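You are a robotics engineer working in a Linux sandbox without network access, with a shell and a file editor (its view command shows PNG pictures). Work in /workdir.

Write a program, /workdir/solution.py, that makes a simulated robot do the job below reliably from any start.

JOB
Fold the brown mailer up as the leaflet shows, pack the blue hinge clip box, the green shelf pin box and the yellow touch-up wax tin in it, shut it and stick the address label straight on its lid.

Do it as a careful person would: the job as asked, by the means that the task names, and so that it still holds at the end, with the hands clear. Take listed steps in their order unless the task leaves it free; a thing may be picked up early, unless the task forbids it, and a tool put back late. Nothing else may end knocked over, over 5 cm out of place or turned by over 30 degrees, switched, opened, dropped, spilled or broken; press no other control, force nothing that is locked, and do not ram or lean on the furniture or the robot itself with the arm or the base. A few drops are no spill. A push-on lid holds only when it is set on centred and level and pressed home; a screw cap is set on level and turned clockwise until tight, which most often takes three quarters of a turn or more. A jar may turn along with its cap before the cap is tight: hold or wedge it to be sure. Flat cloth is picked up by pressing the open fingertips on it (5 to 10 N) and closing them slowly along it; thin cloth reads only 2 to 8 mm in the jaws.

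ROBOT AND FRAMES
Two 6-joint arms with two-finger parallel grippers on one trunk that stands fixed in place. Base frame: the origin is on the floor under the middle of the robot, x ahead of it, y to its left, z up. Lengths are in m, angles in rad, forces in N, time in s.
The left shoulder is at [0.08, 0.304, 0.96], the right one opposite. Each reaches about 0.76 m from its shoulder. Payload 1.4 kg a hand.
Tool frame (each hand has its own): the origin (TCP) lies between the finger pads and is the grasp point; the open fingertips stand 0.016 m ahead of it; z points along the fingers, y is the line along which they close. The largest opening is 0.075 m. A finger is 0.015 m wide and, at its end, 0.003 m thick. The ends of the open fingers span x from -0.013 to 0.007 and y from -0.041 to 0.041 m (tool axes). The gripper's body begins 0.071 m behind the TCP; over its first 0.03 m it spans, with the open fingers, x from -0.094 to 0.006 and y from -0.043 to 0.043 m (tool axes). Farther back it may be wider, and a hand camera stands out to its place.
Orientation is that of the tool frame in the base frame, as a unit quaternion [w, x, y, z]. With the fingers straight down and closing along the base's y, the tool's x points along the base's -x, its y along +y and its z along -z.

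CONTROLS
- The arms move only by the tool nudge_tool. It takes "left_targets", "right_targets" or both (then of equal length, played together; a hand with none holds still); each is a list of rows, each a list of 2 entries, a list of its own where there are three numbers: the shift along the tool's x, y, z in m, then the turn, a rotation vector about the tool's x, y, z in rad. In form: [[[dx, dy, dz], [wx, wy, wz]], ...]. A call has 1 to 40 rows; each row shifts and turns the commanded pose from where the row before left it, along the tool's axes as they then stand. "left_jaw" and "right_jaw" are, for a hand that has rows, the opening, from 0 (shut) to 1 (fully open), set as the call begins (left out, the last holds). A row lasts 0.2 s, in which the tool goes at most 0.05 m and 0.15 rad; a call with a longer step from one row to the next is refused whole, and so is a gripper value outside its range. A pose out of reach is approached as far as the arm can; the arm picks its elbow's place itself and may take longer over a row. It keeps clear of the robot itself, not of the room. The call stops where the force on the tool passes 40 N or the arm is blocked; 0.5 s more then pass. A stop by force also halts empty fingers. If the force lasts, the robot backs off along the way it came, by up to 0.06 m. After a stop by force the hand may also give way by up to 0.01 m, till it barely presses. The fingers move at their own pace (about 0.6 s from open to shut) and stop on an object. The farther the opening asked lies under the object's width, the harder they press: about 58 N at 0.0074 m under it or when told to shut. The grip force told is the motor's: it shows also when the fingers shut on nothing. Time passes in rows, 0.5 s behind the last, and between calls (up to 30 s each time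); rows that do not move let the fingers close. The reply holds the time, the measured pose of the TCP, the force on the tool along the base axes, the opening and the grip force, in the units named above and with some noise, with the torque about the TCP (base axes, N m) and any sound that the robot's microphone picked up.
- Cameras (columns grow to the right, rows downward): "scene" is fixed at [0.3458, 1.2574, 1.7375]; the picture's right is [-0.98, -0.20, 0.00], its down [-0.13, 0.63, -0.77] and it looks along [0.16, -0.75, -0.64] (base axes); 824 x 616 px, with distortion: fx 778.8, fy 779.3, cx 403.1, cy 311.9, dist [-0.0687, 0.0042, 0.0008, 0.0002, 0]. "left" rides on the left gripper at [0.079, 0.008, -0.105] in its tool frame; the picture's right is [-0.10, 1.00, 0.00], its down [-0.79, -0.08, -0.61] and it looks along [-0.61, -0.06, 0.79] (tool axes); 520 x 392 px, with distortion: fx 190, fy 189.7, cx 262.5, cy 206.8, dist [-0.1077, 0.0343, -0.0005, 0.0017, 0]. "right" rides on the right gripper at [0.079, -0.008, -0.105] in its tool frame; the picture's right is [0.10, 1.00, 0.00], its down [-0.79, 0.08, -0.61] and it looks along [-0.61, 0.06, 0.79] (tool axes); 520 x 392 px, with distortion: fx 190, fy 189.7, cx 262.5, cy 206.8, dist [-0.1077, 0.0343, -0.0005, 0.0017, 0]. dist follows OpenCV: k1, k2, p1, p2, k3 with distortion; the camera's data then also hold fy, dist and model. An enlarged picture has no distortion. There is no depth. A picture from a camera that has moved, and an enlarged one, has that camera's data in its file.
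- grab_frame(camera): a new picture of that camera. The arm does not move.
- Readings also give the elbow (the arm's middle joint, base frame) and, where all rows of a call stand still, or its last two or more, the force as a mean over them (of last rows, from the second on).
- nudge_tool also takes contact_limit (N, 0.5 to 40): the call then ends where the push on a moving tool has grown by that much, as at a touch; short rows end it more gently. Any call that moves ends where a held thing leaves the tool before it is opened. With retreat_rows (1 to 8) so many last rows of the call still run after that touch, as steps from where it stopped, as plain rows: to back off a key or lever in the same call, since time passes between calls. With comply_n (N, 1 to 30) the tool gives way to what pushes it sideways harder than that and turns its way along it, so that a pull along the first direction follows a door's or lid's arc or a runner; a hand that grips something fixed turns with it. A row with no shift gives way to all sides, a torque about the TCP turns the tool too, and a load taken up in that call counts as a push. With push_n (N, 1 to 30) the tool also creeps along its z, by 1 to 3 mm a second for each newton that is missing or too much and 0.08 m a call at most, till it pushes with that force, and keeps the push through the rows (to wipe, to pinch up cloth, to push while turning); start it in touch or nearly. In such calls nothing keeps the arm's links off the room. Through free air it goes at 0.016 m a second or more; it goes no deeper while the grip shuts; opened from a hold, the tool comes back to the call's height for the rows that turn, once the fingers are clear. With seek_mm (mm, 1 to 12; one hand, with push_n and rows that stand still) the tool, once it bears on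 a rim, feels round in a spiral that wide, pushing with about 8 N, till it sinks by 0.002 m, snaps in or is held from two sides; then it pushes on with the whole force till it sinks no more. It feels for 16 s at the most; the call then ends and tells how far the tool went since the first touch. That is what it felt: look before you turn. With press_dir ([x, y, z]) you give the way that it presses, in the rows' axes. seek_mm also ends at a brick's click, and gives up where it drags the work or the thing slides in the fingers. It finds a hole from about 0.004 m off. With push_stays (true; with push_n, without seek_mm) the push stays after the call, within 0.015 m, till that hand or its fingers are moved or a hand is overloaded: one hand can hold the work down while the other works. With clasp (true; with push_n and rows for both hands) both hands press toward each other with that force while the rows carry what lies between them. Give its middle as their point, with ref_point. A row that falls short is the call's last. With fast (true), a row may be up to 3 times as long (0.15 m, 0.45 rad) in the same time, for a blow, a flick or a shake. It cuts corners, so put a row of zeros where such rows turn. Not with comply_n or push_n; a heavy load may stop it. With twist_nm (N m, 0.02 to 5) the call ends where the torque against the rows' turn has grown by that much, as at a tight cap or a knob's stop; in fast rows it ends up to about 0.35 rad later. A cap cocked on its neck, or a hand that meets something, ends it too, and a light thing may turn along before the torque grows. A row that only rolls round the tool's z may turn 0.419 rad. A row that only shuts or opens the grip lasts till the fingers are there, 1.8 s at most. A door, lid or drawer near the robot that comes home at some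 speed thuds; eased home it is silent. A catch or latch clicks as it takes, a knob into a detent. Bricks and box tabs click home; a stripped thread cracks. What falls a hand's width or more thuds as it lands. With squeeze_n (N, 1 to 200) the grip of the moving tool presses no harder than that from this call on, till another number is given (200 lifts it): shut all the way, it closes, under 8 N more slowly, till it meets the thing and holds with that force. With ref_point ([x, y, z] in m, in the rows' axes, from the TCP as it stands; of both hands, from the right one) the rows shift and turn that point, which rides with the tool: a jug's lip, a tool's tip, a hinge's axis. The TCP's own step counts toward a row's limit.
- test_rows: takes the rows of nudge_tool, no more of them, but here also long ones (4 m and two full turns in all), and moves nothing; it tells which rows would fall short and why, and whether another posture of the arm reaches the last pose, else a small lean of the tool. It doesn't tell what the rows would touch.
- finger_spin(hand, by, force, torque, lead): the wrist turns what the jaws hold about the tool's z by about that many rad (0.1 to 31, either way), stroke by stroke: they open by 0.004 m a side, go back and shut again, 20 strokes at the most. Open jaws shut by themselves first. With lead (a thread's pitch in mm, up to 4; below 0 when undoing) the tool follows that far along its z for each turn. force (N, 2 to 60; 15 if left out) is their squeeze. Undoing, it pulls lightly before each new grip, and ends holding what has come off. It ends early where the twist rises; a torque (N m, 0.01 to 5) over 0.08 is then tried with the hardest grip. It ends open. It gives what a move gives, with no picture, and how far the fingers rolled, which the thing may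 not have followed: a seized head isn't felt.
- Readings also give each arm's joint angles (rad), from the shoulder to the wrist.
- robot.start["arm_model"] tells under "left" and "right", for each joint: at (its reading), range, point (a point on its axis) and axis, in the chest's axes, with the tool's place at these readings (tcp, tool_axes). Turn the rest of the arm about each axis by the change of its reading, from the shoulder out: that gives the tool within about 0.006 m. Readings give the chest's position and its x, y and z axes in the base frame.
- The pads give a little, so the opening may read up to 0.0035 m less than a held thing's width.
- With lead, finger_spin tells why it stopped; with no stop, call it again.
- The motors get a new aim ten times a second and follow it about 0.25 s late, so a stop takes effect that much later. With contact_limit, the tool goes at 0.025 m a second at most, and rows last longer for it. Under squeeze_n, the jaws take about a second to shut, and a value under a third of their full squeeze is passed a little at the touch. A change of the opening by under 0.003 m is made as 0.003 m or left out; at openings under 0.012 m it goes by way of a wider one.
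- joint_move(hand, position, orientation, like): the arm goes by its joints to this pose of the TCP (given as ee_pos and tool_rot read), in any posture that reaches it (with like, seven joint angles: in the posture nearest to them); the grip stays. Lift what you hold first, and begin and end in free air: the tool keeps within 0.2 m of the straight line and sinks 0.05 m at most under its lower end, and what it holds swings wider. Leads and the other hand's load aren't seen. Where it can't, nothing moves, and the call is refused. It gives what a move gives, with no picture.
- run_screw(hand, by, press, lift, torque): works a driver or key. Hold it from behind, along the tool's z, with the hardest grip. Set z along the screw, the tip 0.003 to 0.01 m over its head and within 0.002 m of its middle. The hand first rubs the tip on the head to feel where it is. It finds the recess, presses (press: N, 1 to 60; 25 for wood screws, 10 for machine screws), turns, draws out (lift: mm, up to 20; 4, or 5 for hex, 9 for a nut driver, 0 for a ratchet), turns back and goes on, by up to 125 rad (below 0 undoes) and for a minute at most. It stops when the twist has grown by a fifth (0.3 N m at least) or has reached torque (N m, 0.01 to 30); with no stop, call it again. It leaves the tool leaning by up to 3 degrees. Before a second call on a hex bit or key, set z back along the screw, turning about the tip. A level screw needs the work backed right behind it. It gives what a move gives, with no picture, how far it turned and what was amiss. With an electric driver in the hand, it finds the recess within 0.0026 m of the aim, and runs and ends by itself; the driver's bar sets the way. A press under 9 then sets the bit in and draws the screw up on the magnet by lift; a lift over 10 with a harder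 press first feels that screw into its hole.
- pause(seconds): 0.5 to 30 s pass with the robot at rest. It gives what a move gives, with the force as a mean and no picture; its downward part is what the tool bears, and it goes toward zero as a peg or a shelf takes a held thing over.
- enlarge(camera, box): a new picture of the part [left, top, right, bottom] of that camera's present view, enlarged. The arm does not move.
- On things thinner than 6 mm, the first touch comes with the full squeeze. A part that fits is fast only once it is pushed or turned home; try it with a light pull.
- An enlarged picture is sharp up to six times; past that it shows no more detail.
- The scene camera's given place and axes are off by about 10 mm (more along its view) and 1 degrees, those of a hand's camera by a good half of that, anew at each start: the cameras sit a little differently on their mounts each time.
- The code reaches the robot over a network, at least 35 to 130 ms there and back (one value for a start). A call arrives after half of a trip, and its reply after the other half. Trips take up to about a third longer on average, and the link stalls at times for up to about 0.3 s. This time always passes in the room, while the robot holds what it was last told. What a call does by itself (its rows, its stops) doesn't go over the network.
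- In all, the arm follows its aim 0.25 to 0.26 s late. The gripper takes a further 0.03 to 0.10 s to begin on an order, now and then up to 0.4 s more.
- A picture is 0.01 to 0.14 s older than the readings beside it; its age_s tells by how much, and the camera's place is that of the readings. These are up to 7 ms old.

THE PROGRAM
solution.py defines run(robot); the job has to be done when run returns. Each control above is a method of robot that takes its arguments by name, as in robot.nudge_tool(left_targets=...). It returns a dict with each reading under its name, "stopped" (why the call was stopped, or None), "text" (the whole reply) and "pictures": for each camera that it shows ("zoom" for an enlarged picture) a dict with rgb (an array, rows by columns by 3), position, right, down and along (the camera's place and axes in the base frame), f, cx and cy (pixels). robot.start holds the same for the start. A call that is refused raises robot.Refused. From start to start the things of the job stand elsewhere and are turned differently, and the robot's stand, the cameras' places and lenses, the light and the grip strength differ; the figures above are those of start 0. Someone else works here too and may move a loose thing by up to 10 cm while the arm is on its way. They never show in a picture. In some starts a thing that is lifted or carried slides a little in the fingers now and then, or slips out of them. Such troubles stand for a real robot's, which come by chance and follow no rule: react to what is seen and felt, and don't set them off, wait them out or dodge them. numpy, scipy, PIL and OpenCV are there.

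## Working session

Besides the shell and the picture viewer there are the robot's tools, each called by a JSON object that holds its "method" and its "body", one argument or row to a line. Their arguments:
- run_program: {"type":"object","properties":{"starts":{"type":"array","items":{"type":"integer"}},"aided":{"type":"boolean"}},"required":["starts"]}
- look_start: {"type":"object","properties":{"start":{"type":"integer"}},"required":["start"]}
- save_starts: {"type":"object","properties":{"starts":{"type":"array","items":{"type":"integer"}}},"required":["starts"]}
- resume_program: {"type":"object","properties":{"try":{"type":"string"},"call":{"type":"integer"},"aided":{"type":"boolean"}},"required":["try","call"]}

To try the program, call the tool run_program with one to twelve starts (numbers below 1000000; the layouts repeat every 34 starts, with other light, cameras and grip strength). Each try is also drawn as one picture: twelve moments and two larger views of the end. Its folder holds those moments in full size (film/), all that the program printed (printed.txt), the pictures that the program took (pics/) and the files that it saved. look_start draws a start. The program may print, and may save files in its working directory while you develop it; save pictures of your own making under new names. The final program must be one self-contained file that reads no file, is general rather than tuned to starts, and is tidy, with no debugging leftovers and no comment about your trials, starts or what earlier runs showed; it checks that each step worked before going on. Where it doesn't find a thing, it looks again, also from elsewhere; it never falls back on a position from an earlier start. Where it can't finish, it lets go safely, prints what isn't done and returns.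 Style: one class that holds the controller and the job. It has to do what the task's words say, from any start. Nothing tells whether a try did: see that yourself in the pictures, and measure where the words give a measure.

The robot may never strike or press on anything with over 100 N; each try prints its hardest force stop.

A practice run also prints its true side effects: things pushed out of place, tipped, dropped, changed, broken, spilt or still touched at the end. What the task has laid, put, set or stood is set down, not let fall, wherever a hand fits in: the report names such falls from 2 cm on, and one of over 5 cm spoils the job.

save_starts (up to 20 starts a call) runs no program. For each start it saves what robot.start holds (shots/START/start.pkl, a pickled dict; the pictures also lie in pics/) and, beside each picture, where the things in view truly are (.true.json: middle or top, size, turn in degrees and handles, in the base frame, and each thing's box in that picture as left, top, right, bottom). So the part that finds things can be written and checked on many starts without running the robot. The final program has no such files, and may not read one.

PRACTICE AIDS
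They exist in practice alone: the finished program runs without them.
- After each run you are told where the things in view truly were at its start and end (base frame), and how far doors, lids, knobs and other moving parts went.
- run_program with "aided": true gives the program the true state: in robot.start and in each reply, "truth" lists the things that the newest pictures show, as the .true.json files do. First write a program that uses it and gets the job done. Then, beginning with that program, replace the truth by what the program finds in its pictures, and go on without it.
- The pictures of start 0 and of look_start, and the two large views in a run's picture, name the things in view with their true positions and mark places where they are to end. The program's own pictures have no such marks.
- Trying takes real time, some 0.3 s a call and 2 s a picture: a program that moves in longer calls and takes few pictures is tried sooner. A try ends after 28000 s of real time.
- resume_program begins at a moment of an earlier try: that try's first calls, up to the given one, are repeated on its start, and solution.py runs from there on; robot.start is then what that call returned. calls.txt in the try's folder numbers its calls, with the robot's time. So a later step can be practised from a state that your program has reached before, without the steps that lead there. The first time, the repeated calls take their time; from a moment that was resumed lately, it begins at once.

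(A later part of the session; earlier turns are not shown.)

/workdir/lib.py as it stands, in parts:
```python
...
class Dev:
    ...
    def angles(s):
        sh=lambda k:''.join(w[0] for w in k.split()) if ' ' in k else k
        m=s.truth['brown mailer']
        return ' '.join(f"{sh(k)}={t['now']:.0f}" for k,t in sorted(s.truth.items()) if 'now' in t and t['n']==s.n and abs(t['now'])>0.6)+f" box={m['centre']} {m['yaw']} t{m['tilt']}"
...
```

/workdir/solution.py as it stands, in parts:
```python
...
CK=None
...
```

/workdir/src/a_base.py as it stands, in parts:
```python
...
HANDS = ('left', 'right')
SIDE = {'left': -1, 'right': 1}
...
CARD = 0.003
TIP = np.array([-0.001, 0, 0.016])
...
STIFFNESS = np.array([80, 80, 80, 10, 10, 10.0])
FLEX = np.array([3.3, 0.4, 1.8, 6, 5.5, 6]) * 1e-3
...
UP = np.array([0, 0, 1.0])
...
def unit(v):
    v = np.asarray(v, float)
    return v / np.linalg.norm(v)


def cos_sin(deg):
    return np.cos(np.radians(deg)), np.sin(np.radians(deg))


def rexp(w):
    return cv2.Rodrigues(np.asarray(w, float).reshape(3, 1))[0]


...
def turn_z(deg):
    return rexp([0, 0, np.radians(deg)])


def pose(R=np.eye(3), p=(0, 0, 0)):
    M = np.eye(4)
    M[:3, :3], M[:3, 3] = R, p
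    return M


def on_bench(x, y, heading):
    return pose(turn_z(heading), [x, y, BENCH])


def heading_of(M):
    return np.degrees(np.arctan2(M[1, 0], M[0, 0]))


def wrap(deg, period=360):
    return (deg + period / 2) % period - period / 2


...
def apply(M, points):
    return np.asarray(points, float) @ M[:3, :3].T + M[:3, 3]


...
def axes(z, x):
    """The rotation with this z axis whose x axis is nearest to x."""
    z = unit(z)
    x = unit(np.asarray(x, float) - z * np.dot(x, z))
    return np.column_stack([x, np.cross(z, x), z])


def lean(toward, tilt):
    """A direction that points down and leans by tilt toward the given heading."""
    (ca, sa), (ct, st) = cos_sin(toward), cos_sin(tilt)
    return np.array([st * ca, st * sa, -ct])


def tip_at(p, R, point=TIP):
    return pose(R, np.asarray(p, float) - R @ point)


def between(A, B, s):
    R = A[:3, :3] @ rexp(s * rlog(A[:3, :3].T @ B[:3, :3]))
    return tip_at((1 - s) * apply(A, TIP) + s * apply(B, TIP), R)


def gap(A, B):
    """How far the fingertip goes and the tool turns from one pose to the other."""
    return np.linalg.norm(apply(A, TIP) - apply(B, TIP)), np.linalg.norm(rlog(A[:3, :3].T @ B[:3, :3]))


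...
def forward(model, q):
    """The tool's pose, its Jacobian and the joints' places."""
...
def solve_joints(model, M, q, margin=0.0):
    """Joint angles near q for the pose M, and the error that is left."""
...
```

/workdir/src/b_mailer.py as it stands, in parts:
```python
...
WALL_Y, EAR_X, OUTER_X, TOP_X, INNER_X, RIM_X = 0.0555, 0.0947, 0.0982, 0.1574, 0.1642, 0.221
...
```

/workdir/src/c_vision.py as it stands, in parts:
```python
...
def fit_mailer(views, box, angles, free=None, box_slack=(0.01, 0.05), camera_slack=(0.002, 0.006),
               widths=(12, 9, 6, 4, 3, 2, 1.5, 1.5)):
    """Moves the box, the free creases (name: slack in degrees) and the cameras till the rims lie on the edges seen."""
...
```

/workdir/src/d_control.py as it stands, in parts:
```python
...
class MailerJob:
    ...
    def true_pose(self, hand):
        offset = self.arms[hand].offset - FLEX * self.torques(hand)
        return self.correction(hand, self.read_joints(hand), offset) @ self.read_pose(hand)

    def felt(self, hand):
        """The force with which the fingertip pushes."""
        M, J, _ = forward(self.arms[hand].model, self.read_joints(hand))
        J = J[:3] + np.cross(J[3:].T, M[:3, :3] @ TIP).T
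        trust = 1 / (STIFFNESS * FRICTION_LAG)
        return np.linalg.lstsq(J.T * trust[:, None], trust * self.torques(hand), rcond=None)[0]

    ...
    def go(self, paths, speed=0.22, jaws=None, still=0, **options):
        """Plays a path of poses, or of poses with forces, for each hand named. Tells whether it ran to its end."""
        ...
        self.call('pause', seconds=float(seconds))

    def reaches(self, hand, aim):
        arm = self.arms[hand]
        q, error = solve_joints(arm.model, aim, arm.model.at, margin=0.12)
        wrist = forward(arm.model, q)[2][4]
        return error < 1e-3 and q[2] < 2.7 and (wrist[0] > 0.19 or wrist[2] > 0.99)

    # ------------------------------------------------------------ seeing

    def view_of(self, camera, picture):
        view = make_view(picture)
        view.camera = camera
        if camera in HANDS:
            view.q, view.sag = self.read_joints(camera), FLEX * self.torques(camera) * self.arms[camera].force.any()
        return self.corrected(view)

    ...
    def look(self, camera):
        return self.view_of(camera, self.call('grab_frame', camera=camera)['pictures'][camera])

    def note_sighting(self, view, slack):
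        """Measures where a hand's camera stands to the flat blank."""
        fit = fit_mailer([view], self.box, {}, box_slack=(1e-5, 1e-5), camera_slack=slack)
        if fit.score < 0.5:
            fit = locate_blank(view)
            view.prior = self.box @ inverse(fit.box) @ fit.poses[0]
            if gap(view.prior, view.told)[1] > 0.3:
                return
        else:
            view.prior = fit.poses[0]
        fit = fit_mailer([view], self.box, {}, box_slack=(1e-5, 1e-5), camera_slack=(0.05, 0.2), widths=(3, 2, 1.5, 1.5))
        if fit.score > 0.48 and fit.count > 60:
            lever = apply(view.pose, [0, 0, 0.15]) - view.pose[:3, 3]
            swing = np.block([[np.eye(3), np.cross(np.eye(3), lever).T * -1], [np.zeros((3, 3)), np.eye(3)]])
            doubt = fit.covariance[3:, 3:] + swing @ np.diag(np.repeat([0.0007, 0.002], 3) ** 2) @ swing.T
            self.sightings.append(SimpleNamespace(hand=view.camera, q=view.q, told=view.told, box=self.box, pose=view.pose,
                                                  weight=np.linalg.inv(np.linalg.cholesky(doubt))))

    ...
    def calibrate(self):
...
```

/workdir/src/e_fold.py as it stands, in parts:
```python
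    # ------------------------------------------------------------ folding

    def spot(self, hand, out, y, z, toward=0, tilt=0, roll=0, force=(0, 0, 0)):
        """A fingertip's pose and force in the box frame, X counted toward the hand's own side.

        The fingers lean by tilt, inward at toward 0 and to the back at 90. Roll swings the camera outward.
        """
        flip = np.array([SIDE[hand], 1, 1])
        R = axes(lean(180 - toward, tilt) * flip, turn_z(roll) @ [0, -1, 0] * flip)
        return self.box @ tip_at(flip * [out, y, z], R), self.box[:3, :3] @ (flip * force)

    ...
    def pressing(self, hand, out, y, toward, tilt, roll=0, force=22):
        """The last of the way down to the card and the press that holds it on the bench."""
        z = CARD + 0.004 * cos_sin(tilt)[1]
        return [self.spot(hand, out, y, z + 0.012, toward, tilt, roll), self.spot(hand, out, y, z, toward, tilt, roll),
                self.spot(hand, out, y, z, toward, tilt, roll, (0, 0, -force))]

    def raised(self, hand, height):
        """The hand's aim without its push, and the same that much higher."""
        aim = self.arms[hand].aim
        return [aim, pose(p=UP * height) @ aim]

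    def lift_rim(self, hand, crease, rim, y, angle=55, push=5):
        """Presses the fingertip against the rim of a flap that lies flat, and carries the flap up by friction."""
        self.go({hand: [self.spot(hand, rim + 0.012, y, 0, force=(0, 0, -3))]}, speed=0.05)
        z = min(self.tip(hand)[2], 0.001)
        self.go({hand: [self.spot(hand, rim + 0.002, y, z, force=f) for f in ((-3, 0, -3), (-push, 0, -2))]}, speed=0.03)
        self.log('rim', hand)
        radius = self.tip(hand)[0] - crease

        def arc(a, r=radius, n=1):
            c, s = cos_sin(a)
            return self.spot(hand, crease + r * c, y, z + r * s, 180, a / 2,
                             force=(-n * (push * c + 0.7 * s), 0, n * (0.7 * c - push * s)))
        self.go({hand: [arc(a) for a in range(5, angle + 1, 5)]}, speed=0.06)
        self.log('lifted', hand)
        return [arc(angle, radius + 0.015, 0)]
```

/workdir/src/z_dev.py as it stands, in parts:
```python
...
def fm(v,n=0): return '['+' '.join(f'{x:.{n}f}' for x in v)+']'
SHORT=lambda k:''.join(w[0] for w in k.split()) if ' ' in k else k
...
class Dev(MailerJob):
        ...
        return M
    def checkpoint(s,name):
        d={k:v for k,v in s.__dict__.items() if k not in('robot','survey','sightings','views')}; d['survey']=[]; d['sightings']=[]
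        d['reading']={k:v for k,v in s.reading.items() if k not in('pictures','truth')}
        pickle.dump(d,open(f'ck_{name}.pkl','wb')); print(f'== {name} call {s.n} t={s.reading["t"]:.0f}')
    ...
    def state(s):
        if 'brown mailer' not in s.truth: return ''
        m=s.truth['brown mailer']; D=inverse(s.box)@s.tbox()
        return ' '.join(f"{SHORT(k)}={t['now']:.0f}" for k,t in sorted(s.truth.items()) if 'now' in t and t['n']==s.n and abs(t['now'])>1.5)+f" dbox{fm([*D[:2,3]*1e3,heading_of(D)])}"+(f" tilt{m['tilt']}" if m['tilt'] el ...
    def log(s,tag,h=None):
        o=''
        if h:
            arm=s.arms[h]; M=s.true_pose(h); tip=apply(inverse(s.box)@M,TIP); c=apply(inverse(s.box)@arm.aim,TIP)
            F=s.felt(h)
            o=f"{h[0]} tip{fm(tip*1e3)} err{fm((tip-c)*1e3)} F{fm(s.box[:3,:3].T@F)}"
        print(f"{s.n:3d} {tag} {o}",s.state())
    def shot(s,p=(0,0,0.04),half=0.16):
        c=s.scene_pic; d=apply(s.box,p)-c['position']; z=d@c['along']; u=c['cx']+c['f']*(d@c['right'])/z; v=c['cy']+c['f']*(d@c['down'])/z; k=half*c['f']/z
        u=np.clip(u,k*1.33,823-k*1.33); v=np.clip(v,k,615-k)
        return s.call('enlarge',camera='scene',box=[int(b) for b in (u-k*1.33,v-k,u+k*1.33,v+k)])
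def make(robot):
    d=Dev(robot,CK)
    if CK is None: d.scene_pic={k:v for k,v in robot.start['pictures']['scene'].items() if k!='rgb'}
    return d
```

{"method": "run_program", "body": {
  "starts": [32],
  "aided": true
}}

```text
start 32: the program ran to its end; ended at 58 s after 40 calls; force stops 1, the hardest at 52 N; side effects: sp box is still touched; sp box left back ear is still touched; picture: runs/027_start32/film.png
truly, at the start (base frame, m): brown mailer middle [0.418, -0.009, 0.741], turned -96.0 degrees; blue hinge clip box middle [0.505, 0.387, 0.749], turned 174.0 degrees; brown mailer inside top [0.422, -0.01, 0.743], turned -96.0 degrees; green shelf pin box middle [0.487, 0.286, 0.748], turned 15.0 degrees; yellow touch-up wax tin middle [0.572, 0.26, 0.748], turned -102.0 degrees; address label middle [0.525, -0.321, 0.815], turned -111.0 degrees; brown mailer left front ear middle [0.347, 0.118, 0.741], turned to -0.0 degrees (shut 90.0, open 0.0); brown mailer left inner wall middle [0.438, 0.183, 0.741], turned to 0.0 degrees (shut 90.0, open 0.0); brown mailer left wall top middle [0.434, 0.151, 0.741], turned to 0.0 degrees (shut 90.0, open 0.0); brown mailer right inner wall middle [0.399, -0.202, 0.741], turned to 0.0 degrees (shut 90.0, open 0.0); brown mailer left outer wall middle [0.431, 0.118, 0.741], turned to -0.0 degrees (shut 90.0, open 0.0); label feeder middle [0.565, -0.336, 0.777], turned -111.0 degrees; brown mailer right wall top middle [0.403, -0.17, 0.741], turned to 0.0 degrees (shut 90.0, open 0.0); brown mailer right front ear middle [0.323, -0.12, 0.741], turned to -0.0 degrees (shut 90.0, open 0.0); brown mailer front wall middle [0.334, -0.001, 0.741], turned to 0.0 degrees (shut 90.0, open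 0.0); brown mailer left back ear middle [0.513, 0.101, 0.741], turned to 0.0 degrees (shut 90.0, open 0.0)
truly, at the end (base frame, m): brown mailer middle [0.415, -0.013, 0.741], turned -94.0 degrees; blue hinge clip box middle [0.505, 0.387, 0.749], turned 174.0 degrees; brown mailer inside top [0.419, -0.014, 0.743], turned -94.0 degrees; green shelf pin box middle [0.487, 0.286, 0.748], turned 15.0 degrees; yellow touch-up wax tin middle [0.572, 0.26, 0.748], turned -102.0 degrees; address label middle [0.525, -0.321, 0.815], turned -111.0 degrees; brown mailer left back ear middle [0.506, 0.075, 0.766], turned to 89.6 degrees (shut 90.0, open 0.0); brown mailer back wall middle [0.5, -0.02, 0.741], turned to 0.0 degrees (shut 90.0, open 0.0); brown mailer left outer wall middle [0.425, 0.114, 0.742], turned to 0.0 degrees (shut 90.0, open 0.0); brown mailer left wall top middle [0.427, 0.147, 0.742], turned to 0.0 degrees (shut 90.0, open 0.0); brown mailer left lid wing middle [0.592, 0.082, 0.742], turned to 0.0 degrees (shut 90.0, open 0.0); brown mailer front wall middle [0.331, -0.007, 0.742], turned to 0.0 degrees (shut 90.0, open 0.0); brown mailer left inner wall middle [0.43, 0.179, 0.742], turned to 0.0 degrees (shut 90.0, open 0.0); brown mailer lid middle [0.583, -0.026, 0.742], turned to 0.0 degrees (shut 90.0, open 0.0); brown mailer left front ear middle [0.341, 0.112, 0.742], turned to 0.0 degrees (shut 90.0, open 0.0); brown mailer right back ear middle [0.489, -0.139, 0.742], turned to 0.0 degrees (shut 90.0, open 0.0)
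truly, parts that move: brown mailer left front ear turns from 90 (shut) to 0 (open) degrees: -0 at the start, -0 to -0 on the way, 0 at the end; brown mailer left inner wall turns from 90 (shut) to 0 (open) degrees: 0 at the start, 0 to 0 on the way, 0 at the end; brown mailer left wall top turns from 90 (shut) to 0 (open) degrees: 0 at the start, 0 to 0 on the way, 0 at the end; brown mailer right inner wall turns from 90 (shut) to 0 (open) degrees: 0 at the start, 0 to 0 on the way, 0 at the end; brown mailer left outer wall turns from 90 (shut) to 0 (open) degrees: -0 at the start, -0 to -0 on the way, 0 at the end; brown mailer right wall top turns from 90 (shut) to 0 (open) degrees: 0 at the start, 0 to 0 on the way, 0 at the end; brown mailer right front ear turns from 90 (shut) to 0 (open) degrees: -0 at the start, -0 to -0 on the way, -0 at the end; brown mailer front wall turns from 90 (shut) to 0 (open) degrees: 0 at the start, 0 to 0 on the way, 0 at the end
== cal call 23 t=31
 27 rim l tip[-145 80 0] err[4 0 1] F[4 0 -3]  dbox[-4 -1 0]
   IK 28 left [0.005 0.014] [0.41 1.53 0.13 1.53 1.74 0.31]
 28 lifted l tip[-143 80 22] err[-19 0 -19] F[7 -2 3] lbe=22 dbox[-4 -1 0]
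   IK 29 left [0.013 0.170] [0.53 1.51 0.13 1.54 2.01 0.46]
   !! 29 stopped in row 17 (left hand): the force on the tool passed its limit at 52 N (the readings are from after the stop); the commanded pose is now the measured one
 30 ready l tip[-165 86 2] err[-2 -4 -2] F[1 2 0] lbe=7 dbox[0 -4 2]
== under call 30 t=51
 31 wedged l tip[-144 97 2] err[-38 7 -2] F[9 2 -5] lbe=6 dbox[0 -4 2]
 33 a15 l tip[-144 97 2] err[-40 3 -11] F[8 2 -2] lbe=6 dbox[0 -4 2]
 34 a25 l tip[-144 97 2] err[-44 5 -17] F[9 2 -2] lbe=6 dbox[0 -4 2]
 35 a35 l tip[-145 97 2] err[-51 9 -23] F[10 1 -1] lbe=6 dbox[0 -4 2]
 37 a45 l tip[-145 97 5] err[-57 13 -25] F[10 0 -1] lbe=10 dbox[0 -4 2]
 38 a55 l tip[-143 97 14] err[-61 19 -21] F[11 0 -1] lbe=20 dbox[0 -4 2]
 39 a70 l tip[-91 76 19] err[-13 7 -20] F[2 0 5] lbe=90 dbox[0 -4 2]
```

```bash
cd /workdir && python3 - <<'E'
s=open('src/d_control.py').read()
a=s.index("    def reaches("); b=s.index("    # ------------------------------------------------------------ seeing")
s=s[:a]+'''    def within_reach(self, hand, aim):
        """The aim, leant away from the shoulder about its fingertip as far as the arm's length asks for."""
        model, tip = self.arms[hand].model, apply(aim, TIP)
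        across = np.cross(unit((tip - model.points[0]) * [1, 1, 0]), UP)
        q = model.at
        for _ in range(12):
            q, error = solve_joints(model, aim, np.where(np.arange(6) == 2, np.maximum(q, 0.7), q))
            lack = 0.52 * (np.cos(q[2] / 2) - np.cos(STRAIGHTEST / 2)) + error
            if lack < 0.001:
                break
            aim = tip_at(tip, rexp(across * min(lack / 0.25, 0.15)) @ aim[:3, :3])
        return aim

    def settle(self, hand, most=10, rounds=3, close=0.002):
        """Takes up the load that keeps the fingertip off its aim. Tells how far off it still is."""
        arm = self.arms[hand]
        for _ in range(rounds):
            if gap(self.true_pose(hand), arm.aim)[0] < close:
                break
            force = self.felt(hand)
            self.go({hand: [(arm.aim, force * min(1, most / np.linalg.norm(force)))]}, still=1)
        return gap(self.true_pose(hand), arm.aim)[0]

'''+s[b:]
s=s.replace('''    def note_sighting(''','''    def track(self, free=None, slack=(0.006, 0.05), cameras=HANDS):
        """Brings the box's pose and the free creases' angles up to date from new pictures."""
        fit = fit_mailer([self.look(c) for c in cameras], self.box, self.angles, free, slack)
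        if fit.score > 0.42:
            self.box, self.angles = fit.box, fit.angles
        return fit

    def note_sighting(''')
open('src/d_control.py','w').write(s)
s=open('src/a_base.py').read()
s=s.replace("UP = np","STRAIGHTEST = 0.7\nUP = np")
open('src/a_base.py','w').write(s)
s=open('src/e_fold.py').read()
s=s.replace("return self.box @ tip_at(flip * [out, y, z], R), self","return self.within_reach(hand, self.box @ tip_at(flip * [out, y, z], R)), self")
s=s.replace("180, a / 2,","180, min(a / 2, 16),")
s=s.replace('''    # ------------------------------------------------------------ folding
''','''    # ------------------------------------------------------------ sliding the mailer

    def upright(self, hand, p, force=(0, 0, 0)):
        return self.within_reach(hand, tip_at(p, axes(-UP, [-1, 0, 0]))), np.array(force, float)

    def drag(self, points, goal, press=4):
        """Presses a fingertip of each hand on the given point of the card and moves both till the box is at the goal."""
        def at(hand, box, z, force=(0, 0, 0)):
            return self.upright(hand, apply(box, [*points[hand], z]), force)
        self.go({h: [at(h, self.box, 0.1), at(h, self.box, 0.015)] for h in HANDS}, jaws={h: 0 for h in HANDS})
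        turn, shift = wrap(heading_of(goal) - heading_of(self.box)), goal[:3, 3] - self.box[:3, 3]
        stages = [pose(turn_z(turn * u) @ self.box[:3, :3], self.box[:3, 3] + shift * u) for u in np.linspace(0, 1, 6)]
        paths = {}
        for h in HANDS:
            pulls = [0.35 * press * unit(apply(b, [*points[h], 0]) - apply(a, [*points[h], 0]) + 1e-9)
                     for a, b in zip(stages, stages[1:])]
            paths[h] = [at(h, self.box, CARD, -UP * press), at(h, self.box, CARD, pulls[0] - UP * press)]
            paths[h] += [at(h, box, CARD, pull - UP * press) for box, pull in zip(stages[1:], pulls)]
        self.go(paths, speed=0.07, still=1)
        self.box = goal
        for h in HANDS: self.log('dragged', h)
        self.go({h: [at(h, goal, CARD), at(h, goal, 0.02), at(h, goal, 0.13)] for h in HANDS}, still=1)

    # ------------------------------------------------------------ folding
''')
open('src/e_fold.py','w').write(s)
s=open('src/z_dev.py').read()
s=s.replace("    def checkpoint(","""    def track(s,*a,**k):
        f=super().track(*a,**k); free=(a[0] if a else k.get('free')) or {}
        print(f"{s.n:3d} track {f.score:.2f} n{f.count:.0f}",' '.join(f'{SHORT(n)}:{f.angles.get(n,0):.0f}' for n in free),'|',s.state()); return f
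    def checkpoint(""")
open('src/z_dev.py','w').write(s)
E
cat > e2.py <<'E'
def run(robot):
    d=make(robot)
    if CK is None:
        d.calibrate(); d.checkpoint('cal')
        goal=on_bench(0.40,0.0,-90)
        d.drag({'left':(-0.14,-0.02),'right':(0.14,-0.02)},goal); d.track(slack=(0.02,0.1)); print(fm([*d.box[:2,3]*1e3,heading_of(d.box)])); d.checkpoint('slid')
    h,o='left','right'; S=d.spot; Y=0.08
    d.go({h:[S(h,0.159,Y,0.06)],o:[S(o,0.03,Y,0.06,10,40)]},jaws={h:0,o:0})
    d.go({h:[S(h,0.159,Y,0.012)],o:d.pressing(o,0.03,Y,10,40)},speed=0.1)
    off=d.lift_rim(h,EAR_X,0.147,Y)
    d.go({h:off+[S(h,0.17,Y,0.04,0,20),S(h,0.168,0.09,0.012,0,48)],o:d.raised(o,0.03)+[S(o,-0.025,0.035,0.03,60,45)]})
    d.go({h:[S(h,0.163,0.09,0.004,0,48)],o:d.pressing(o,-0.025,0.035,60,45)},speed=0.1); d.log('ready',h); d.checkpoint('under')
    d.go({h:[S(h,0.106,0.09,0.004,0,48,force=(-1,0,0))]},speed=0.06); d.log('wedged',h); d.shot()
    if d.tip(h)[0]>0.125: return
    def A(a,out,r=0.04):
        c,s=cos_sin(a); f=0.6+a*0.04; return S(h,out,WALL_Y+r*c,0.002+r*s,0,48,force=(-1,-f*s,f*c))
    for a,out in ((15,0.104),(25,0.1),(35,0.094),(45,0.088),(55,0.082),(70,0.078)):
        d.go({h:[A(a,out)]},speed=0.06); d.log(f'a{a}',h)
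        if a in(35,70): d.shot()
E
./mk e2.py
```

```text
(no output)
```

{"method": "run_program", "body": {
  "starts": [32],
  "aided": true
}}

```text
start 32: the program ran to its end; ended at 64 s after 45 calls; force stops 0; side effects: sp box is still touched; sp box left back ear is still touched; picture: runs/028_start32/film.png
truly, at the start (base frame, m): brown mailer middle [0.418, -0.009, 0.741], turned -96.0 degrees; blue hinge clip box middle [0.505, 0.387, 0.749], turned 174.0 degrees; brown mailer inside top [0.422, -0.01, 0.743], turned -96.0 degrees; green shelf pin box middle [0.487, 0.286, 0.748], turned 15.0 degrees; yellow touch-up wax tin middle [0.572, 0.26, 0.748], turned -102.0 degrees; address label middle [0.525, -0.321, 0.815], turned -111.0 degrees; brown mailer left front ear middle [0.347, 0.118, 0.741], turned to -0.0 degrees (shut 90.0, open 0.0); brown mailer left inner wall middle [0.438, 0.183, 0.741], turned to 0.0 degrees (shut 90.0, open 0.0); brown mailer left wall top middle [0.434, 0.151, 0.741], turned to 0.0 degrees (shut 90.0, open 0.0); brown mailer right inner wall middle [0.399, -0.202, 0.741], turned to 0.0 degrees (shut 90.0, open 0.0); brown mailer left outer wall middle [0.431, 0.118, 0.741], turned to -0.0 degrees (shut 90.0, open 0.0); label feeder middle [0.565, -0.336, 0.777], turned -111.0 degrees; brown mailer right wall top middle [0.403, -0.17, 0.741], turned to 0.0 degrees (shut 90.0, open 0.0); brown mailer right front ear middle [0.323, -0.12, 0.741], turned to -0.0 degrees (shut 90.0, open 0.0); brown mailer front wall middle [0.334, -0.001, 0.741], turned to 0.0 degrees (shut 90.0, open 0.0); brown mailer left back ear middle [0.513, 0.101, 0.741], turned to 0.0 degrees (shut 90.0, open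 0.0)
truly, at the end (base frame, m): brown mailer middle [0.41, -0.003, 0.741], turned -93.0 degrees; blue hinge clip box middle [0.505, 0.387, 0.749], turned 174.0 degrees; brown mailer inside top [0.414, -0.003, 0.743], turned -93.0 degrees; green shelf pin box middle [0.487, 0.286, 0.748], turned 15.0 degrees; yellow touch-up wax tin middle [0.572, 0.26, 0.748], turned -102.0 degrees; address label middle [0.525, -0.321, 0.815], turned -111.0 degrees; brown mailer left back ear middle [0.499, 0.079, 0.764], turned to 110.5 degrees (shut 90.0, open 0.0); brown mailer back wall middle [0.495, -0.008, 0.741], turned to 0.0 degrees (shut 90.0, open 0.0); brown mailer left outer wall middle [0.417, 0.125, 0.742], turned to 0.0 degrees (shut 90.0, open 0.0); brown mailer left wall top middle [0.419, 0.158, 0.742], turned to 0.5 degrees (shut 90.0, open 0.0); brown mailer front wall middle [0.326, 0.002, 0.742], turned to 0.0 degrees (shut 90.0, open 0.0); brown mailer left inner wall middle [0.421, 0.19, 0.742], turned to -0.0 degrees (shut 90.0, open 0.0); brown mailer left lid wing middle [0.585, 0.096, 0.742], turned to 0.0 degrees (shut 90.0, open 0.0); brown mailer left front ear middle [0.333, 0.121, 0.742], turned to 0.0 degrees (shut 90.0, open 0.0); brown mailer lid middle [0.579, -0.012, 0.741], turned to -0.0 degrees (shut 90.0, open 0.0); brown mailer right outer wall middle [0.403, -0.131, 0.742], turned to 0.0 degrees (shut 90.0, open 0.0)
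truly, parts that move: brown mailer left front ear turns from 90 (shut) to 0 (open) degrees: -0 at the start, -0 to -0 on the way, 0 at the end; brown mailer left inner wall turns from 90 (shut) to 0 (open) degrees: 0 at the start, 0 to 0 on the way, -0 at the end; brown mailer left wall top turns from 90 (shut) to 0 (open) degrees: 0 at the start, 0 to 0.5 on the way, 0.5 at the end; brown mailer right inner wall turns from 90 (shut) to 0 (open) degrees: 0 at the start, 0 to 0 on the way, -0 at the end; brown mailer left outer wall turns from 90 (shut) to 0 (open) degrees: -0 at the start, -0 to -0 on the way, 0 at the end; brown mailer right wall top turns from 90 (shut) to 0 (open) degrees: 0 at the start, 0 to 0.4 on the way, 0.4 at the end; brown mailer right front ear turns from 90 (shut) to 0 (open) degrees: -0 at the start, -0 to -0 on the way, 0 at the end; brown mailer front wall turns from 90 (shut) to 0 (open) degrees: 0 at the start, 0 to 0 on the way, 0 at the end
== cal call 23 t=32
 25 dragged l tip[-137 -13 3] err[3 7 -0] F[-1 -2 -4]  dbox[3 10 -3]
 25 dragged r tip[143 -21 3] err[3 -1 -0] F[-2 -0 -5]  dbox[3 10 -3]
 28 track 0.61 n702  |  dbox[-3 1 1]
[409 -6 -94]
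== slid call 28 t=41
 32 rim l tip[-146 77 -0] err[3 -3 1] F[4 0 -2]  dbox[-3 1 1]
 33 lifted l tip[-138 77 30] err[-14 -3 -11] F[6 -1 2] lbe=33 dbox[-3 1 1]
 35 ready l tip[-166 91 4] err[-3 1 0] F[0 -0 -0] lbe=12 dbox[-3 1 1]
== under call 35 t=57
 36 wedged l tip[-112 92 1] err[-6 2 -3] F[2 -0 -1] lbe=40 dbox[-3 1 1]
 38 a15 l tip[-102 89 8] err[2 -5 -4] F[-0 -0 2] lbe=53 dbox[-3 1 1]
 39 a25 l tip[-101 89 12] err[-1 -3 -7] F[1 -1 3] lbe=56 dbox[-3 1 1]
 40 a35 l tip[-98 86 19] err[-4 -2 -6] F[2 -1 2] lbe=76 dbox[-3 1 1]
 42 a45 l tip[-86 78 31] err[2 -6 1] F[1 -0 1] lbe=102 dbox[-3 1 1]
 43 a55 l tip[-78 66 37] err[4 -12 3] F[1 -0 1] lbe=112 dbox[-3 1 1]
 44 a70 l tip[-72 51 41] err[6 -18 1] F[1 0 1] lbe=110 dbox[-3 1 1]
```

```bash
cd /workdir
cat > e3.py <<'E'
def run(robot):
    d=make(robot)
    pts={'left':(-0.14,-0.02),'right':(0.14,-0.02)}
    def rel(dx,dy,a): return d.box@pose(turn_z(a),[dx,dy,0])
    for press,mv in ((4,(0,-0.04,0)),(9,(0,0.04,0)),(9,(0,-0.01,20))):
        print('press',press,mv); d.drag(pts,rel(*mv),press); d.track(slack=(0.02,0.2))
    # rim squeeze
    for mv in ((0,0,-20),(0.0,-0.04,0),(-0.03,0.03,0)):
        print('rim',mv); goal=rel(*mv); B=d.box
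        def at(h,box,out,z,f=(0,0,0)):
            s=SIDE[h]; return d.within_reach(h,box@tip_at([s*out,-0.075,z],axes(-UP,[0,-1,0]))),box[:3,:3]@(np.array(f)*[s,1,1])
        d.go({h:[at(h,B,0.162,0.08),at(h,B,0.162,0.012)] for h in HANDS})
        st=[between(B,goal,u) for u in np.linspace(0,1,5)]
        d.go({h:[at(h,B,0.162,0,(0,0,-3)),at(h,B,0.15,0,(-2,0,-3))]+[at(h,b,0.15,0,(-2.5,0,-3)) for b in st] for h in HANDS},speed=0.06,still=1); d.box=goal
        for h in HANDS: d.log('moved',h)
        d.go({h:[at(h,goal,0.16,0.002),at(h,goal,0.16,0.13)] for h in HANDS},still=1); d.track(slack=(0.02,0.2))
E
./mk e3.py 28 slid
```

```text
resume 028_start32 call 28
```

{"method": "resume_program", "body": {
  "try": "028_start32",
  "call": 28,
  "aided": true
}}

```text
start 32: the program ran to its end; ended at 78 s after 30 calls; force stops 0; side effects: none; picture: runs/029_start32/film.png
truly, at the start (base frame, m): brown mailer middle [0.418, -0.009, 0.741], turned -96.0 degrees; blue hinge clip box middle [0.505, 0.387, 0.749], turned 174.0 degrees; brown mailer inside top [0.422, -0.01, 0.743], turned -96.0 degrees; green shelf pin box middle [0.487, 0.286, 0.748], turned 15.0 degrees; yellow touch-up wax tin middle [0.572, 0.26, 0.748], turned -102.0 degrees; address label middle [0.525, -0.321, 0.815], turned -111.0 degrees; brown mailer left front ear middle [0.347, 0.118, 0.741], turned to -0.0 degrees (shut 90.0, open 0.0); brown mailer left inner wall middle [0.438, 0.183, 0.741], turned to 0.0 degrees (shut 90.0, open 0.0); brown mailer left wall top middle [0.434, 0.151, 0.741], turned to 0.0 degrees (shut 90.0, open 0.0); brown mailer right inner wall middle [0.399, -0.202, 0.741], turned to 0.0 degrees (shut 90.0, open 0.0); brown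 mailer left outer wall middle [0.431, 0.118, 0.741], turned to -0.0 degrees (shut 90.0, open 0.0); label feeder middle [0.565, -0.336, 0.777], turned -111.0 degrees; brown mailer right wall top middle [0.403, -0.17, 0.741], turned to 0.0 degrees (shut 90.0, open 0.0); brown mailer right front ear middle [0.323, -0.12, 0.741], turned to -0.0 degrees (shut 90.0, open 0.0); brown mailer front wall middle [0.334, -0.001, 0.741], turned to 0.0 degrees (shut 90.0, open 0.0); brown mailer left back ear middle [0.513, 0.101, 0.741], turned to 0.0 degrees (shut 90.0, open 0.0)
truly, at the end (base frame, m): brown mailer middle [0.397, 0.021, 0.742], turned -96.0 degrees; blue hinge clip box middle [0.505, 0.387, 0.749], turned 174.0 degrees; brown mailer inside top [0.401, 0.02, 0.743], turned -96.0 degrees; green shelf pin box middle [0.487, 0.286, 0.748], turned 15.0 degrees; yellow touch-up wax tin middle [0.572, 0.26, 0.748], turned -102.0 degrees; address label middle [0.525, -0.321, 0.815], turned -111.0 degrees; brown mailer right front ear middle [0.302, -0.09, 0.742], turned to 0.0 degrees (shut 90.0, open 0.0); brown mailer right wall top middle [0.381, -0.139, 0.742], turned to 0.5 degrees (shut 90.0, open 0.0); brown mailer right outer wall middle [0.384, -0.107, 0.742], turned to -0.0 degrees (shut 90.0, open 0.0); brown mailer left front ear middle [0.326, 0.148, 0.742], turned to 0.0 degrees (shut 90.0, open 0.0); brown mailer left wall top middle [0.413, 0.181, 0.742], turned to 0.5 degrees (shut 90.0, open 0.0); brown mailer left inner wall middle [0.417, 0.213, 0.742], turned to -0.0 degrees (shut 90.0, open 0.0); brown mailer right inner wall middle [0.378, -0.171, 0.742], turned to -0.0 degrees (shut 90.0, open 0.0); brown mailer left outer wall middle [0.41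, 0.148, 0.742], turned to -0.0 degrees (shut 90.0, open 0.0); brown mailer right back ear middle [0.468, -0.106, 0.742], turned to 0.0 degrees (shut 90.0, open 0.0); brown mailer front wall middle [0.313, 0.029, 0.742], turned to 0.0 degrees (shut 90.0, open 0.0)
truly, parts that move: brown mailer left front ear turns from 90 (shut) to 0 (open) degrees: -0 at the start, -0 to -0 on the way, 0 at the end; brown mailer left inner wall turns from 90 (shut) to 0 (open) degrees: 0 at the start, 0 to 0 on the way, -0 at the end; brown mailer left wall top turns from 90 (shut) to 0 (open) degrees: 0 at the start, 0 to 0.5 on the way, 0.5 at the end; brown mailer right inner wall turns from 90 (shut) to 0 (open) degrees: 0 at the start, 0 to 0 on the way, -0 at the end; brown mailer left outer wall turns from 90 (shut) to 0 (open) degrees: -0 at the start, -0 to -0 on the way, -0 at the end; brown mailer right wall top turns from 90 (shut) to 0 (open) degrees: 0 at the start, 0 to 0.5 on the way, 0.5 at the end; brown mailer right front ear turns from 90 (shut) to 0 (open) degrees: -0 at the start, -0 to -0 on the way, 0 at the end; brown mailer front wall turns from 90 (shut) to 0 (open) degrees: 0 at the start, 0 to 0 on the way, 0 at the end
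press 4 (0, -0.04, 0)
 30 dragged l tip[-138 -15 3] err[2 5 -0] F[-0 -2 -5]  dbox[-4 19 1]
 30 dragged r tip[138 -17 3] err[-2 3 0] F[0 -2 -5]  dbox[-4 19 1]
 33 track 0.63 n684  |  dbox[-3 1 0]
press 9 (0, 0.04, 0)
 35 dragged l tip[-141 -36 2] err[-1 -16 -1] F[-1 4 -8]  dbox[-4 -13 0]
 35 dragged r tip[141 -35 3] err[1 -15 -0] F[0 4 -9]  dbox[-4 -13 0]
 38 track 0.60 n725  |  dbox[-4 -0 0]
press 9 (0, -0.01, 20)
 40 dragged l tip[-136 -10 3] err[4 10 0] F[-0 -4 -10]  dbox[-2 7 -10]
 40 dragged r tip[136 -37 3] err[-4 -17 -0] F[1 4 -9]  dbox[-2 7 -10]
 43 track 0.60 n681  |  dbox[-5 1 0]
rim (0, 0, -20)
 45 moved l tip[-140 -108 -1] err[10 -33 -1] F[0 3 -2]  dbox[-11 -4 11]
 45 moved r tip[152 -54 0] err[2 21 0] F[-4 -3 -4]  dbox[-11 -4 11]
 48 track 0.63 n609  |  dbox[-3 0 0]
rim (0.0, -0.04, 0)
 50 moved l tip[-147 -57 -1] err[3 18 -1] F[2 -2 -3]  dbox[-4 19 -1]
 50 moved r tip[146 -59 0] err[-4 16 0] F[-3 -2 -3]  dbox[-4 19 -1]
 53 track 0.64 n562  |  dbox[-3 1 0]
rim (-0.03, 0.03, 0)
 55 moved l tip[-134 -94 -1] err[16 -19 -1] F[-1 2 -3]  dbox[15 -22 -1]
 55 moved r tip[165 -98 0] err[15 -23 0] F[-4 2 -3]  dbox[15 -22 -1]
 58 track 0.64 n651  |  dbox[-4 0 0]
```

```bash
cd /workdir
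python3 - <<'E'
s=open('src/d_control.py').read()
a=s.index("    def settle("); b=s.index("    # ------------------------------------------------------------ seeing")
s=s[:a]+'''    def settle(self, hands, most=10, rounds=3, close=0.002, along=(1, 1, 1)):
        """Takes up the load that keeps the fingertips off their aims. Tells how far off they still are."""
        for left in range(rounds, -1, -1):
            off = {hand: (apply(self.arms[hand].aim, TIP) - apply(self.true_pose(hand), TIP)) * along for hand in hands}
            worst = max(map(np.linalg.norm, off.values()))
            if worst < close or not left:
                return worst
            paths = {}
            for hand in hands:
                arm = self.arms[hand]
                M, J, _ = forward(arm.model, arm.q)
                J = J[:3] + np.cross(J[3:].T, M[:3, :3] @ TIP).T
                more = np.linalg.solve(J * (1 / STIFFNESS + FLEX) @ J.T, off[hand]) * along
                paths[hand] = [(arm.aim, np.clip(arm.force + more, np.minimum(arm.force, -most), np.maximum(arm.force, most)))]
            self.go(paths, still=1)

'''+s[b:]
open('src/d_control.py','w').write(s)
s=open('src/e_fold.py').read()
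s=s.replace("press=4","press=9").replace("0.35 * press","0.52 * press").replace("        self.box = goal\n","        self.settle(HANDS, 7, 2, 0.006, (1, 1, 0))\n        self.box = goal\n")
a=s.index("    def lift_rim(")
s=s[:a]+'''    def lift_rim(self, hand, crease, rim, y, angle=55, push=4, follow=0, dwell=0):
        """Presses the fingertip against the rim of a flap that lies flat, and carries the flap up by friction."""
        self.go({hand: [self.spot(hand, rim + 0.009, y, 0, force=(0, 0, -2.5))]}, speed=0.05)
        z = min(self.tip(hand)[2], 0.001)
        self.go({hand: [self.spot(hand, rim + 0.002, y, z, force=f) for f in ((-3, 0, -2.5), (-push - 1, 0, -2))]},
                speed=0.03)
        self.log('rim', hand)
        radius = self.tip(hand)[0] - crease

        def arc(a, r=radius, n=1):
            c, s = cos_sin(a)
            return self.spot(hand, crease + r * c, y, z + r * s, 180, min(a / 2, follow), force=(-n * push, 0, n * c))
        self.go({hand: [arc(a) for a in range(5, angle + 1, 5)]}, speed=0.06, still=dwell)
        self.log('lifted', hand)
        return [arc(angle, radius + 0.015, 0)]

    def ear_grip(self, hand, wall, angle, depth=0.024):
        """The pose in which the jaws stand astride the wall's ear with the wall raised by that angle."""
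        flip, front = np.array([SIDE[hand], 1, 1]), wall == 'front wall'
        way = -1 if front else 1
        toward, tilt = (0, 48 - angle / 7.5) if front else (angle / 3, 48 + angle / 10)
        z = lean(180 - toward, tilt)
        c, s = cos_sin(angle)
        radial, inner = np.array([0, way * c, s]), np.array([0, -way * s, c])
        ear = unit(-z + radial * (z @ radial))
        y = np.cross(radial, ear)
        x = np.cross(y, z)
        tip = np.array([EAR_X, way * WALL_Y, CARD / 2]) + 0.026 * radial + depth * ear
        R = axes(z * flip, x * flip * np.sign(x @ radial) * -way)
        return self.within_reach(hand, self.box @ tip_at(tip * flip, R)), np.zeros(3)

'''
open('src/e_fold.py','w').write(s)
E
cat > e2.py <<'E'
def run(robot):
    d=make(robot)
    d.drag({'left':(-0.14,-0.02),'right':(0.14,-0.02)},on_bench(0.40,0.0,-90)); d.track(slack=(0.02,0.1)); print(fm([*d.box[:2,3]*1e3,heading_of(d.box)])); d.checkpoint('slid')
    h,o='left','right'; S=d.spot; Y=0.08
    d.go({h:[S(h,0.156,Y,0.06)],o:[S(o,0.03,Y,0.06,10,40)]},jaws={h:0,o:0})
    d.go({h:[S(h,0.156,Y,0.012)],o:d.pressing(o,0.03,Y,10,40)},speed=0.1)
    off=d.lift_rim(h,EAR_X,0.147,Y)
    G=lambda a,dep=0.024:d.ear_grip(h,'back wall',a,dep)
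    g=G(0)[0]; sh=lambda x,z:pose(p=d.box[:3,:3]@[-x,0,z])@g
    d.go({h:off+[sh(0.06,0.03)],o:d.raised(o,0.03)+[S(o,-0.02,0.0,0.03,70,45)]})
    d.go({h:[sh(0.048,0)],o:d.pressing(o,-0.02,0.0,70,45)},jaws={h:0.3},speed=0.1); d.log('ready',h); d.checkpoint('under')
    d.go({h:[g]},speed=0.06); d.log('in',h)
    d.go({},jaws={h:0.06},still=4); d.log('shut',h); print(d.reading['left_gripper_width']); d.shot()
    for a0,a in ((0,30),(30,50),(50,70),(70,90)):
        d.go({h:[G(b) for b in range(a0+10,a+1,10)]},speed=0.06); d.log(f'a{a}',h)
        if a in(50,90): d.shot()
E
./mk e2.py 28 slid
```

```text
resume 028_start32 call 28
```

{"method": "resume_program", "body": {
  "try": "028_start32",
  "call": 28,
  "aided": true
}}

```text
start 32: the program ran to its end; ended at 74 s after 21 calls; force stops 0; side effects: sp box is still touched; sp box left back ear is still touched; picture: runs/030_start32/film.png
truly, at the start (base frame, m): brown mailer middle [0.418, -0.009, 0.741], turned -96.0 degrees; blue hinge clip box middle [0.505, 0.387, 0.749], turned 174.0 degrees; brown mailer inside top [0.422, -0.01, 0.743], turned -96.0 degrees; green shelf pin box middle [0.487, 0.286, 0.748], turned 15.0 degrees; yellow touch-up wax tin middle [0.572, 0.26, 0.748], turned -102.0 degrees; address label middle [0.525, -0.321, 0.815], turned -111.0 degrees; brown mailer left front ear middle [0.347, 0.118, 0.741], turned to -0.0 degrees (shut 90.0, open 0.0); brown mailer left inner wall middle [0.438, 0.183, 0.741], turned to 0.0 degrees (shut 90.0, open 0.0); brown mailer left wall top middle [0.434, 0.151, 0.741], turned to 0.0 degrees (shut 90.0, open 0.0); brown mailer right inner wall middle [0.399, -0.202, 0.741], turned to 0.0 degrees (shut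 90.0, open 0.0); brown mailer left outer wall middle [0.431, 0.118, 0.741], turned to -0.0 degrees (shut 90.0, open 0.0); label feeder middle [0.565, -0.336, 0.777], turned -111.0 degrees; brown mailer right wall top middle [0.403, -0.17, 0.741], turned to 0.0 degrees (shut 90.0, open 0.0); brown mailer right front ear middle [0.323, -0.12, 0.741], turned to -0.0 degrees (shut 90.0, open 0.0); brown mailer front wall middle [0.334, -0.001, 0.741], turned to 0.0 degrees (shut 90.0, open 0.0); brown mailer left back ear middle [0.513, 0.101, 0.741], turned to 0.0 degrees (shut 90.0, open 0.0)
truly, at the end (base frame, m): brown mailer middle [0.403, 0.003, 0.743], turned -92.0 degrees; blue hinge clip box middle [0.505, 0.387, 0.749], turned 174.0 degrees; brown mailer inside top [0.407, 0.003, 0.744], turned -92.0 degrees; green shelf pin box middle [0.487, 0.286, 0.748], turned 15.0 degrees; yellow touch-up wax tin middle [0.572, 0.26, 0.748], turned -102.0 degrees; address label middle [0.525, -0.321, 0.815], turned -111.0 degrees; brown mailer left back ear middle [0.453, 0.117, 0.774], turned to 36.3 degrees (shut 90.0, open 0.0); brown mailer left outer wall middle [0.407, 0.131, 0.743], turned to 0.0 degrees (shut 90.0, open 0.0); brown mailer left wall top middle [0.408, 0.164, 0.743], turned to 0.5 degrees (shut 90.0, open 0.0); brown mailer left inner wall middle [0.409, 0.196, 0.743], turned to -0.0 degrees (shut 90.0, open 0.0); brown mailer front wall middle [0.318, 0.006, 0.742], turned to 0.9 degrees (shut 90.0, open 0.0); brown mailer back wall middle [0.464, 0.002, 0.773], turned to 77.8 degrees (shut 90.0, open 0.0); brown mailer left lid wing middle [0.484, 0.109, 0.855], turned to 0.0 degrees (shut 90.0, open 0.0); brown mailer left front ear middle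 [0.323, 0.125, 0.742], turned to 0.0 degrees (shut 90.0, open 0.0); brown mailer lid middle [0.481, 0.001, 0.854], turned to -0.5 degrees (shut 90.0, open 0.0); brown mailer right outer wall middle [0.399, -0.125, 0.742], turned to 0.2 degrees (shut 90.0, open 0.0)
truly, parts that move: brown mailer left front ear turns from 90 (shut) to 0 (open) degrees: -0 at the start, -0 to -0 on the way, 0 at the end; brown mailer left inner wall turns from 90 (shut) to 0 (open) degrees: 0 at the start, 0 to 0 on the way, -0 at the end; brown mailer left wall top turns from 90 (shut) to 0 (open) degrees: 0 at the start, 0 to 0.5 on the way, 0.5 at the end; brown mailer right inner wall turns from 90 (shut) to 0 (open) degrees: 0 at the start, 0 to 0 on the way, -0 at the end; brown mailer left outer wall turns from 90 (shut) to 0 (open) degrees: -0 at the start, -0 to -0 on the way, 0 at the end; brown mailer right wall top turns from 90 (shut) to 0 (open) degrees: 0 at the start, 0 to 0.4 on the way, 0.4 at the end; brown mailer right front ear turns from 90 (shut) to 0 (open) degrees: -0 at the start, -0 to 0.1 on the way, 0.1 at the end; brown mailer front wall turns from 90 (shut) to 0 (open) degrees: 0 at the start, 0 to 0.9 on the way, 0.9 at the end
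 30 dragged l tip[-140 -23 3] err[0 -3 0] F[-2 -4 -8]  dbox[-4 2 0]
 30 dragged r tip[139 -25 3] err[-1 -5 0] F[-4 0 -9]  dbox[-4 2 0]
 33 track 0.62 n713  |  dbox[-3 1 1]
[401 1 -91]
== slid call 33 t=47
 37 rim l tip[-146 78 -0] err[3 -2 1] F[4 0 -2]  dbox[-3 1 1]
 38 lifted l tip[-95 75 42] err[29 -5 1] F[-0 0 3] lbe=16 dbox[-3 1 1]
 40 ready l tip[-160 81 16] err[0 -0 -1] F[-0 0 0] lbe=16 dbox[-3 1 1]
== under call 40 t=64
 41 in l tip[-116 82 15] err[-3 1 -3] F[1 0 -0] lbe=24 dbox[-3 1 1]
 42 shut l tip[-113 81 17] err[-1 -0 -0] F[0 -0 -0] lbe=37 dbox[-3 1 1]
0.0043
 44 a30 l tip[-112 75 25] err[1 4 -3] F[-1 -1 0] bw=16 lbe=41 dbox[-3 1 1]
   !! 45 stopped in row 4 (left hand): the held thing left the tool; the commanded pose is now the measured one
 45 a50 l tip[-114 62 29] err[0 0 0] F[0 0 0] bw=38 lbe=39 dbox[-3 1 -0]
 47 a70 l tip[-117 52 29] err[-2 -0 -1] F[2 1 -2] bw=56 lbe=38 dbox[-3 1 -0] tilt1
 48 a90 l tip[-120 43 26] err[-4 -0 -2] F[3 3 -4] bw=77 lbe=36 dbox[-2 2 -1] tilt1
```

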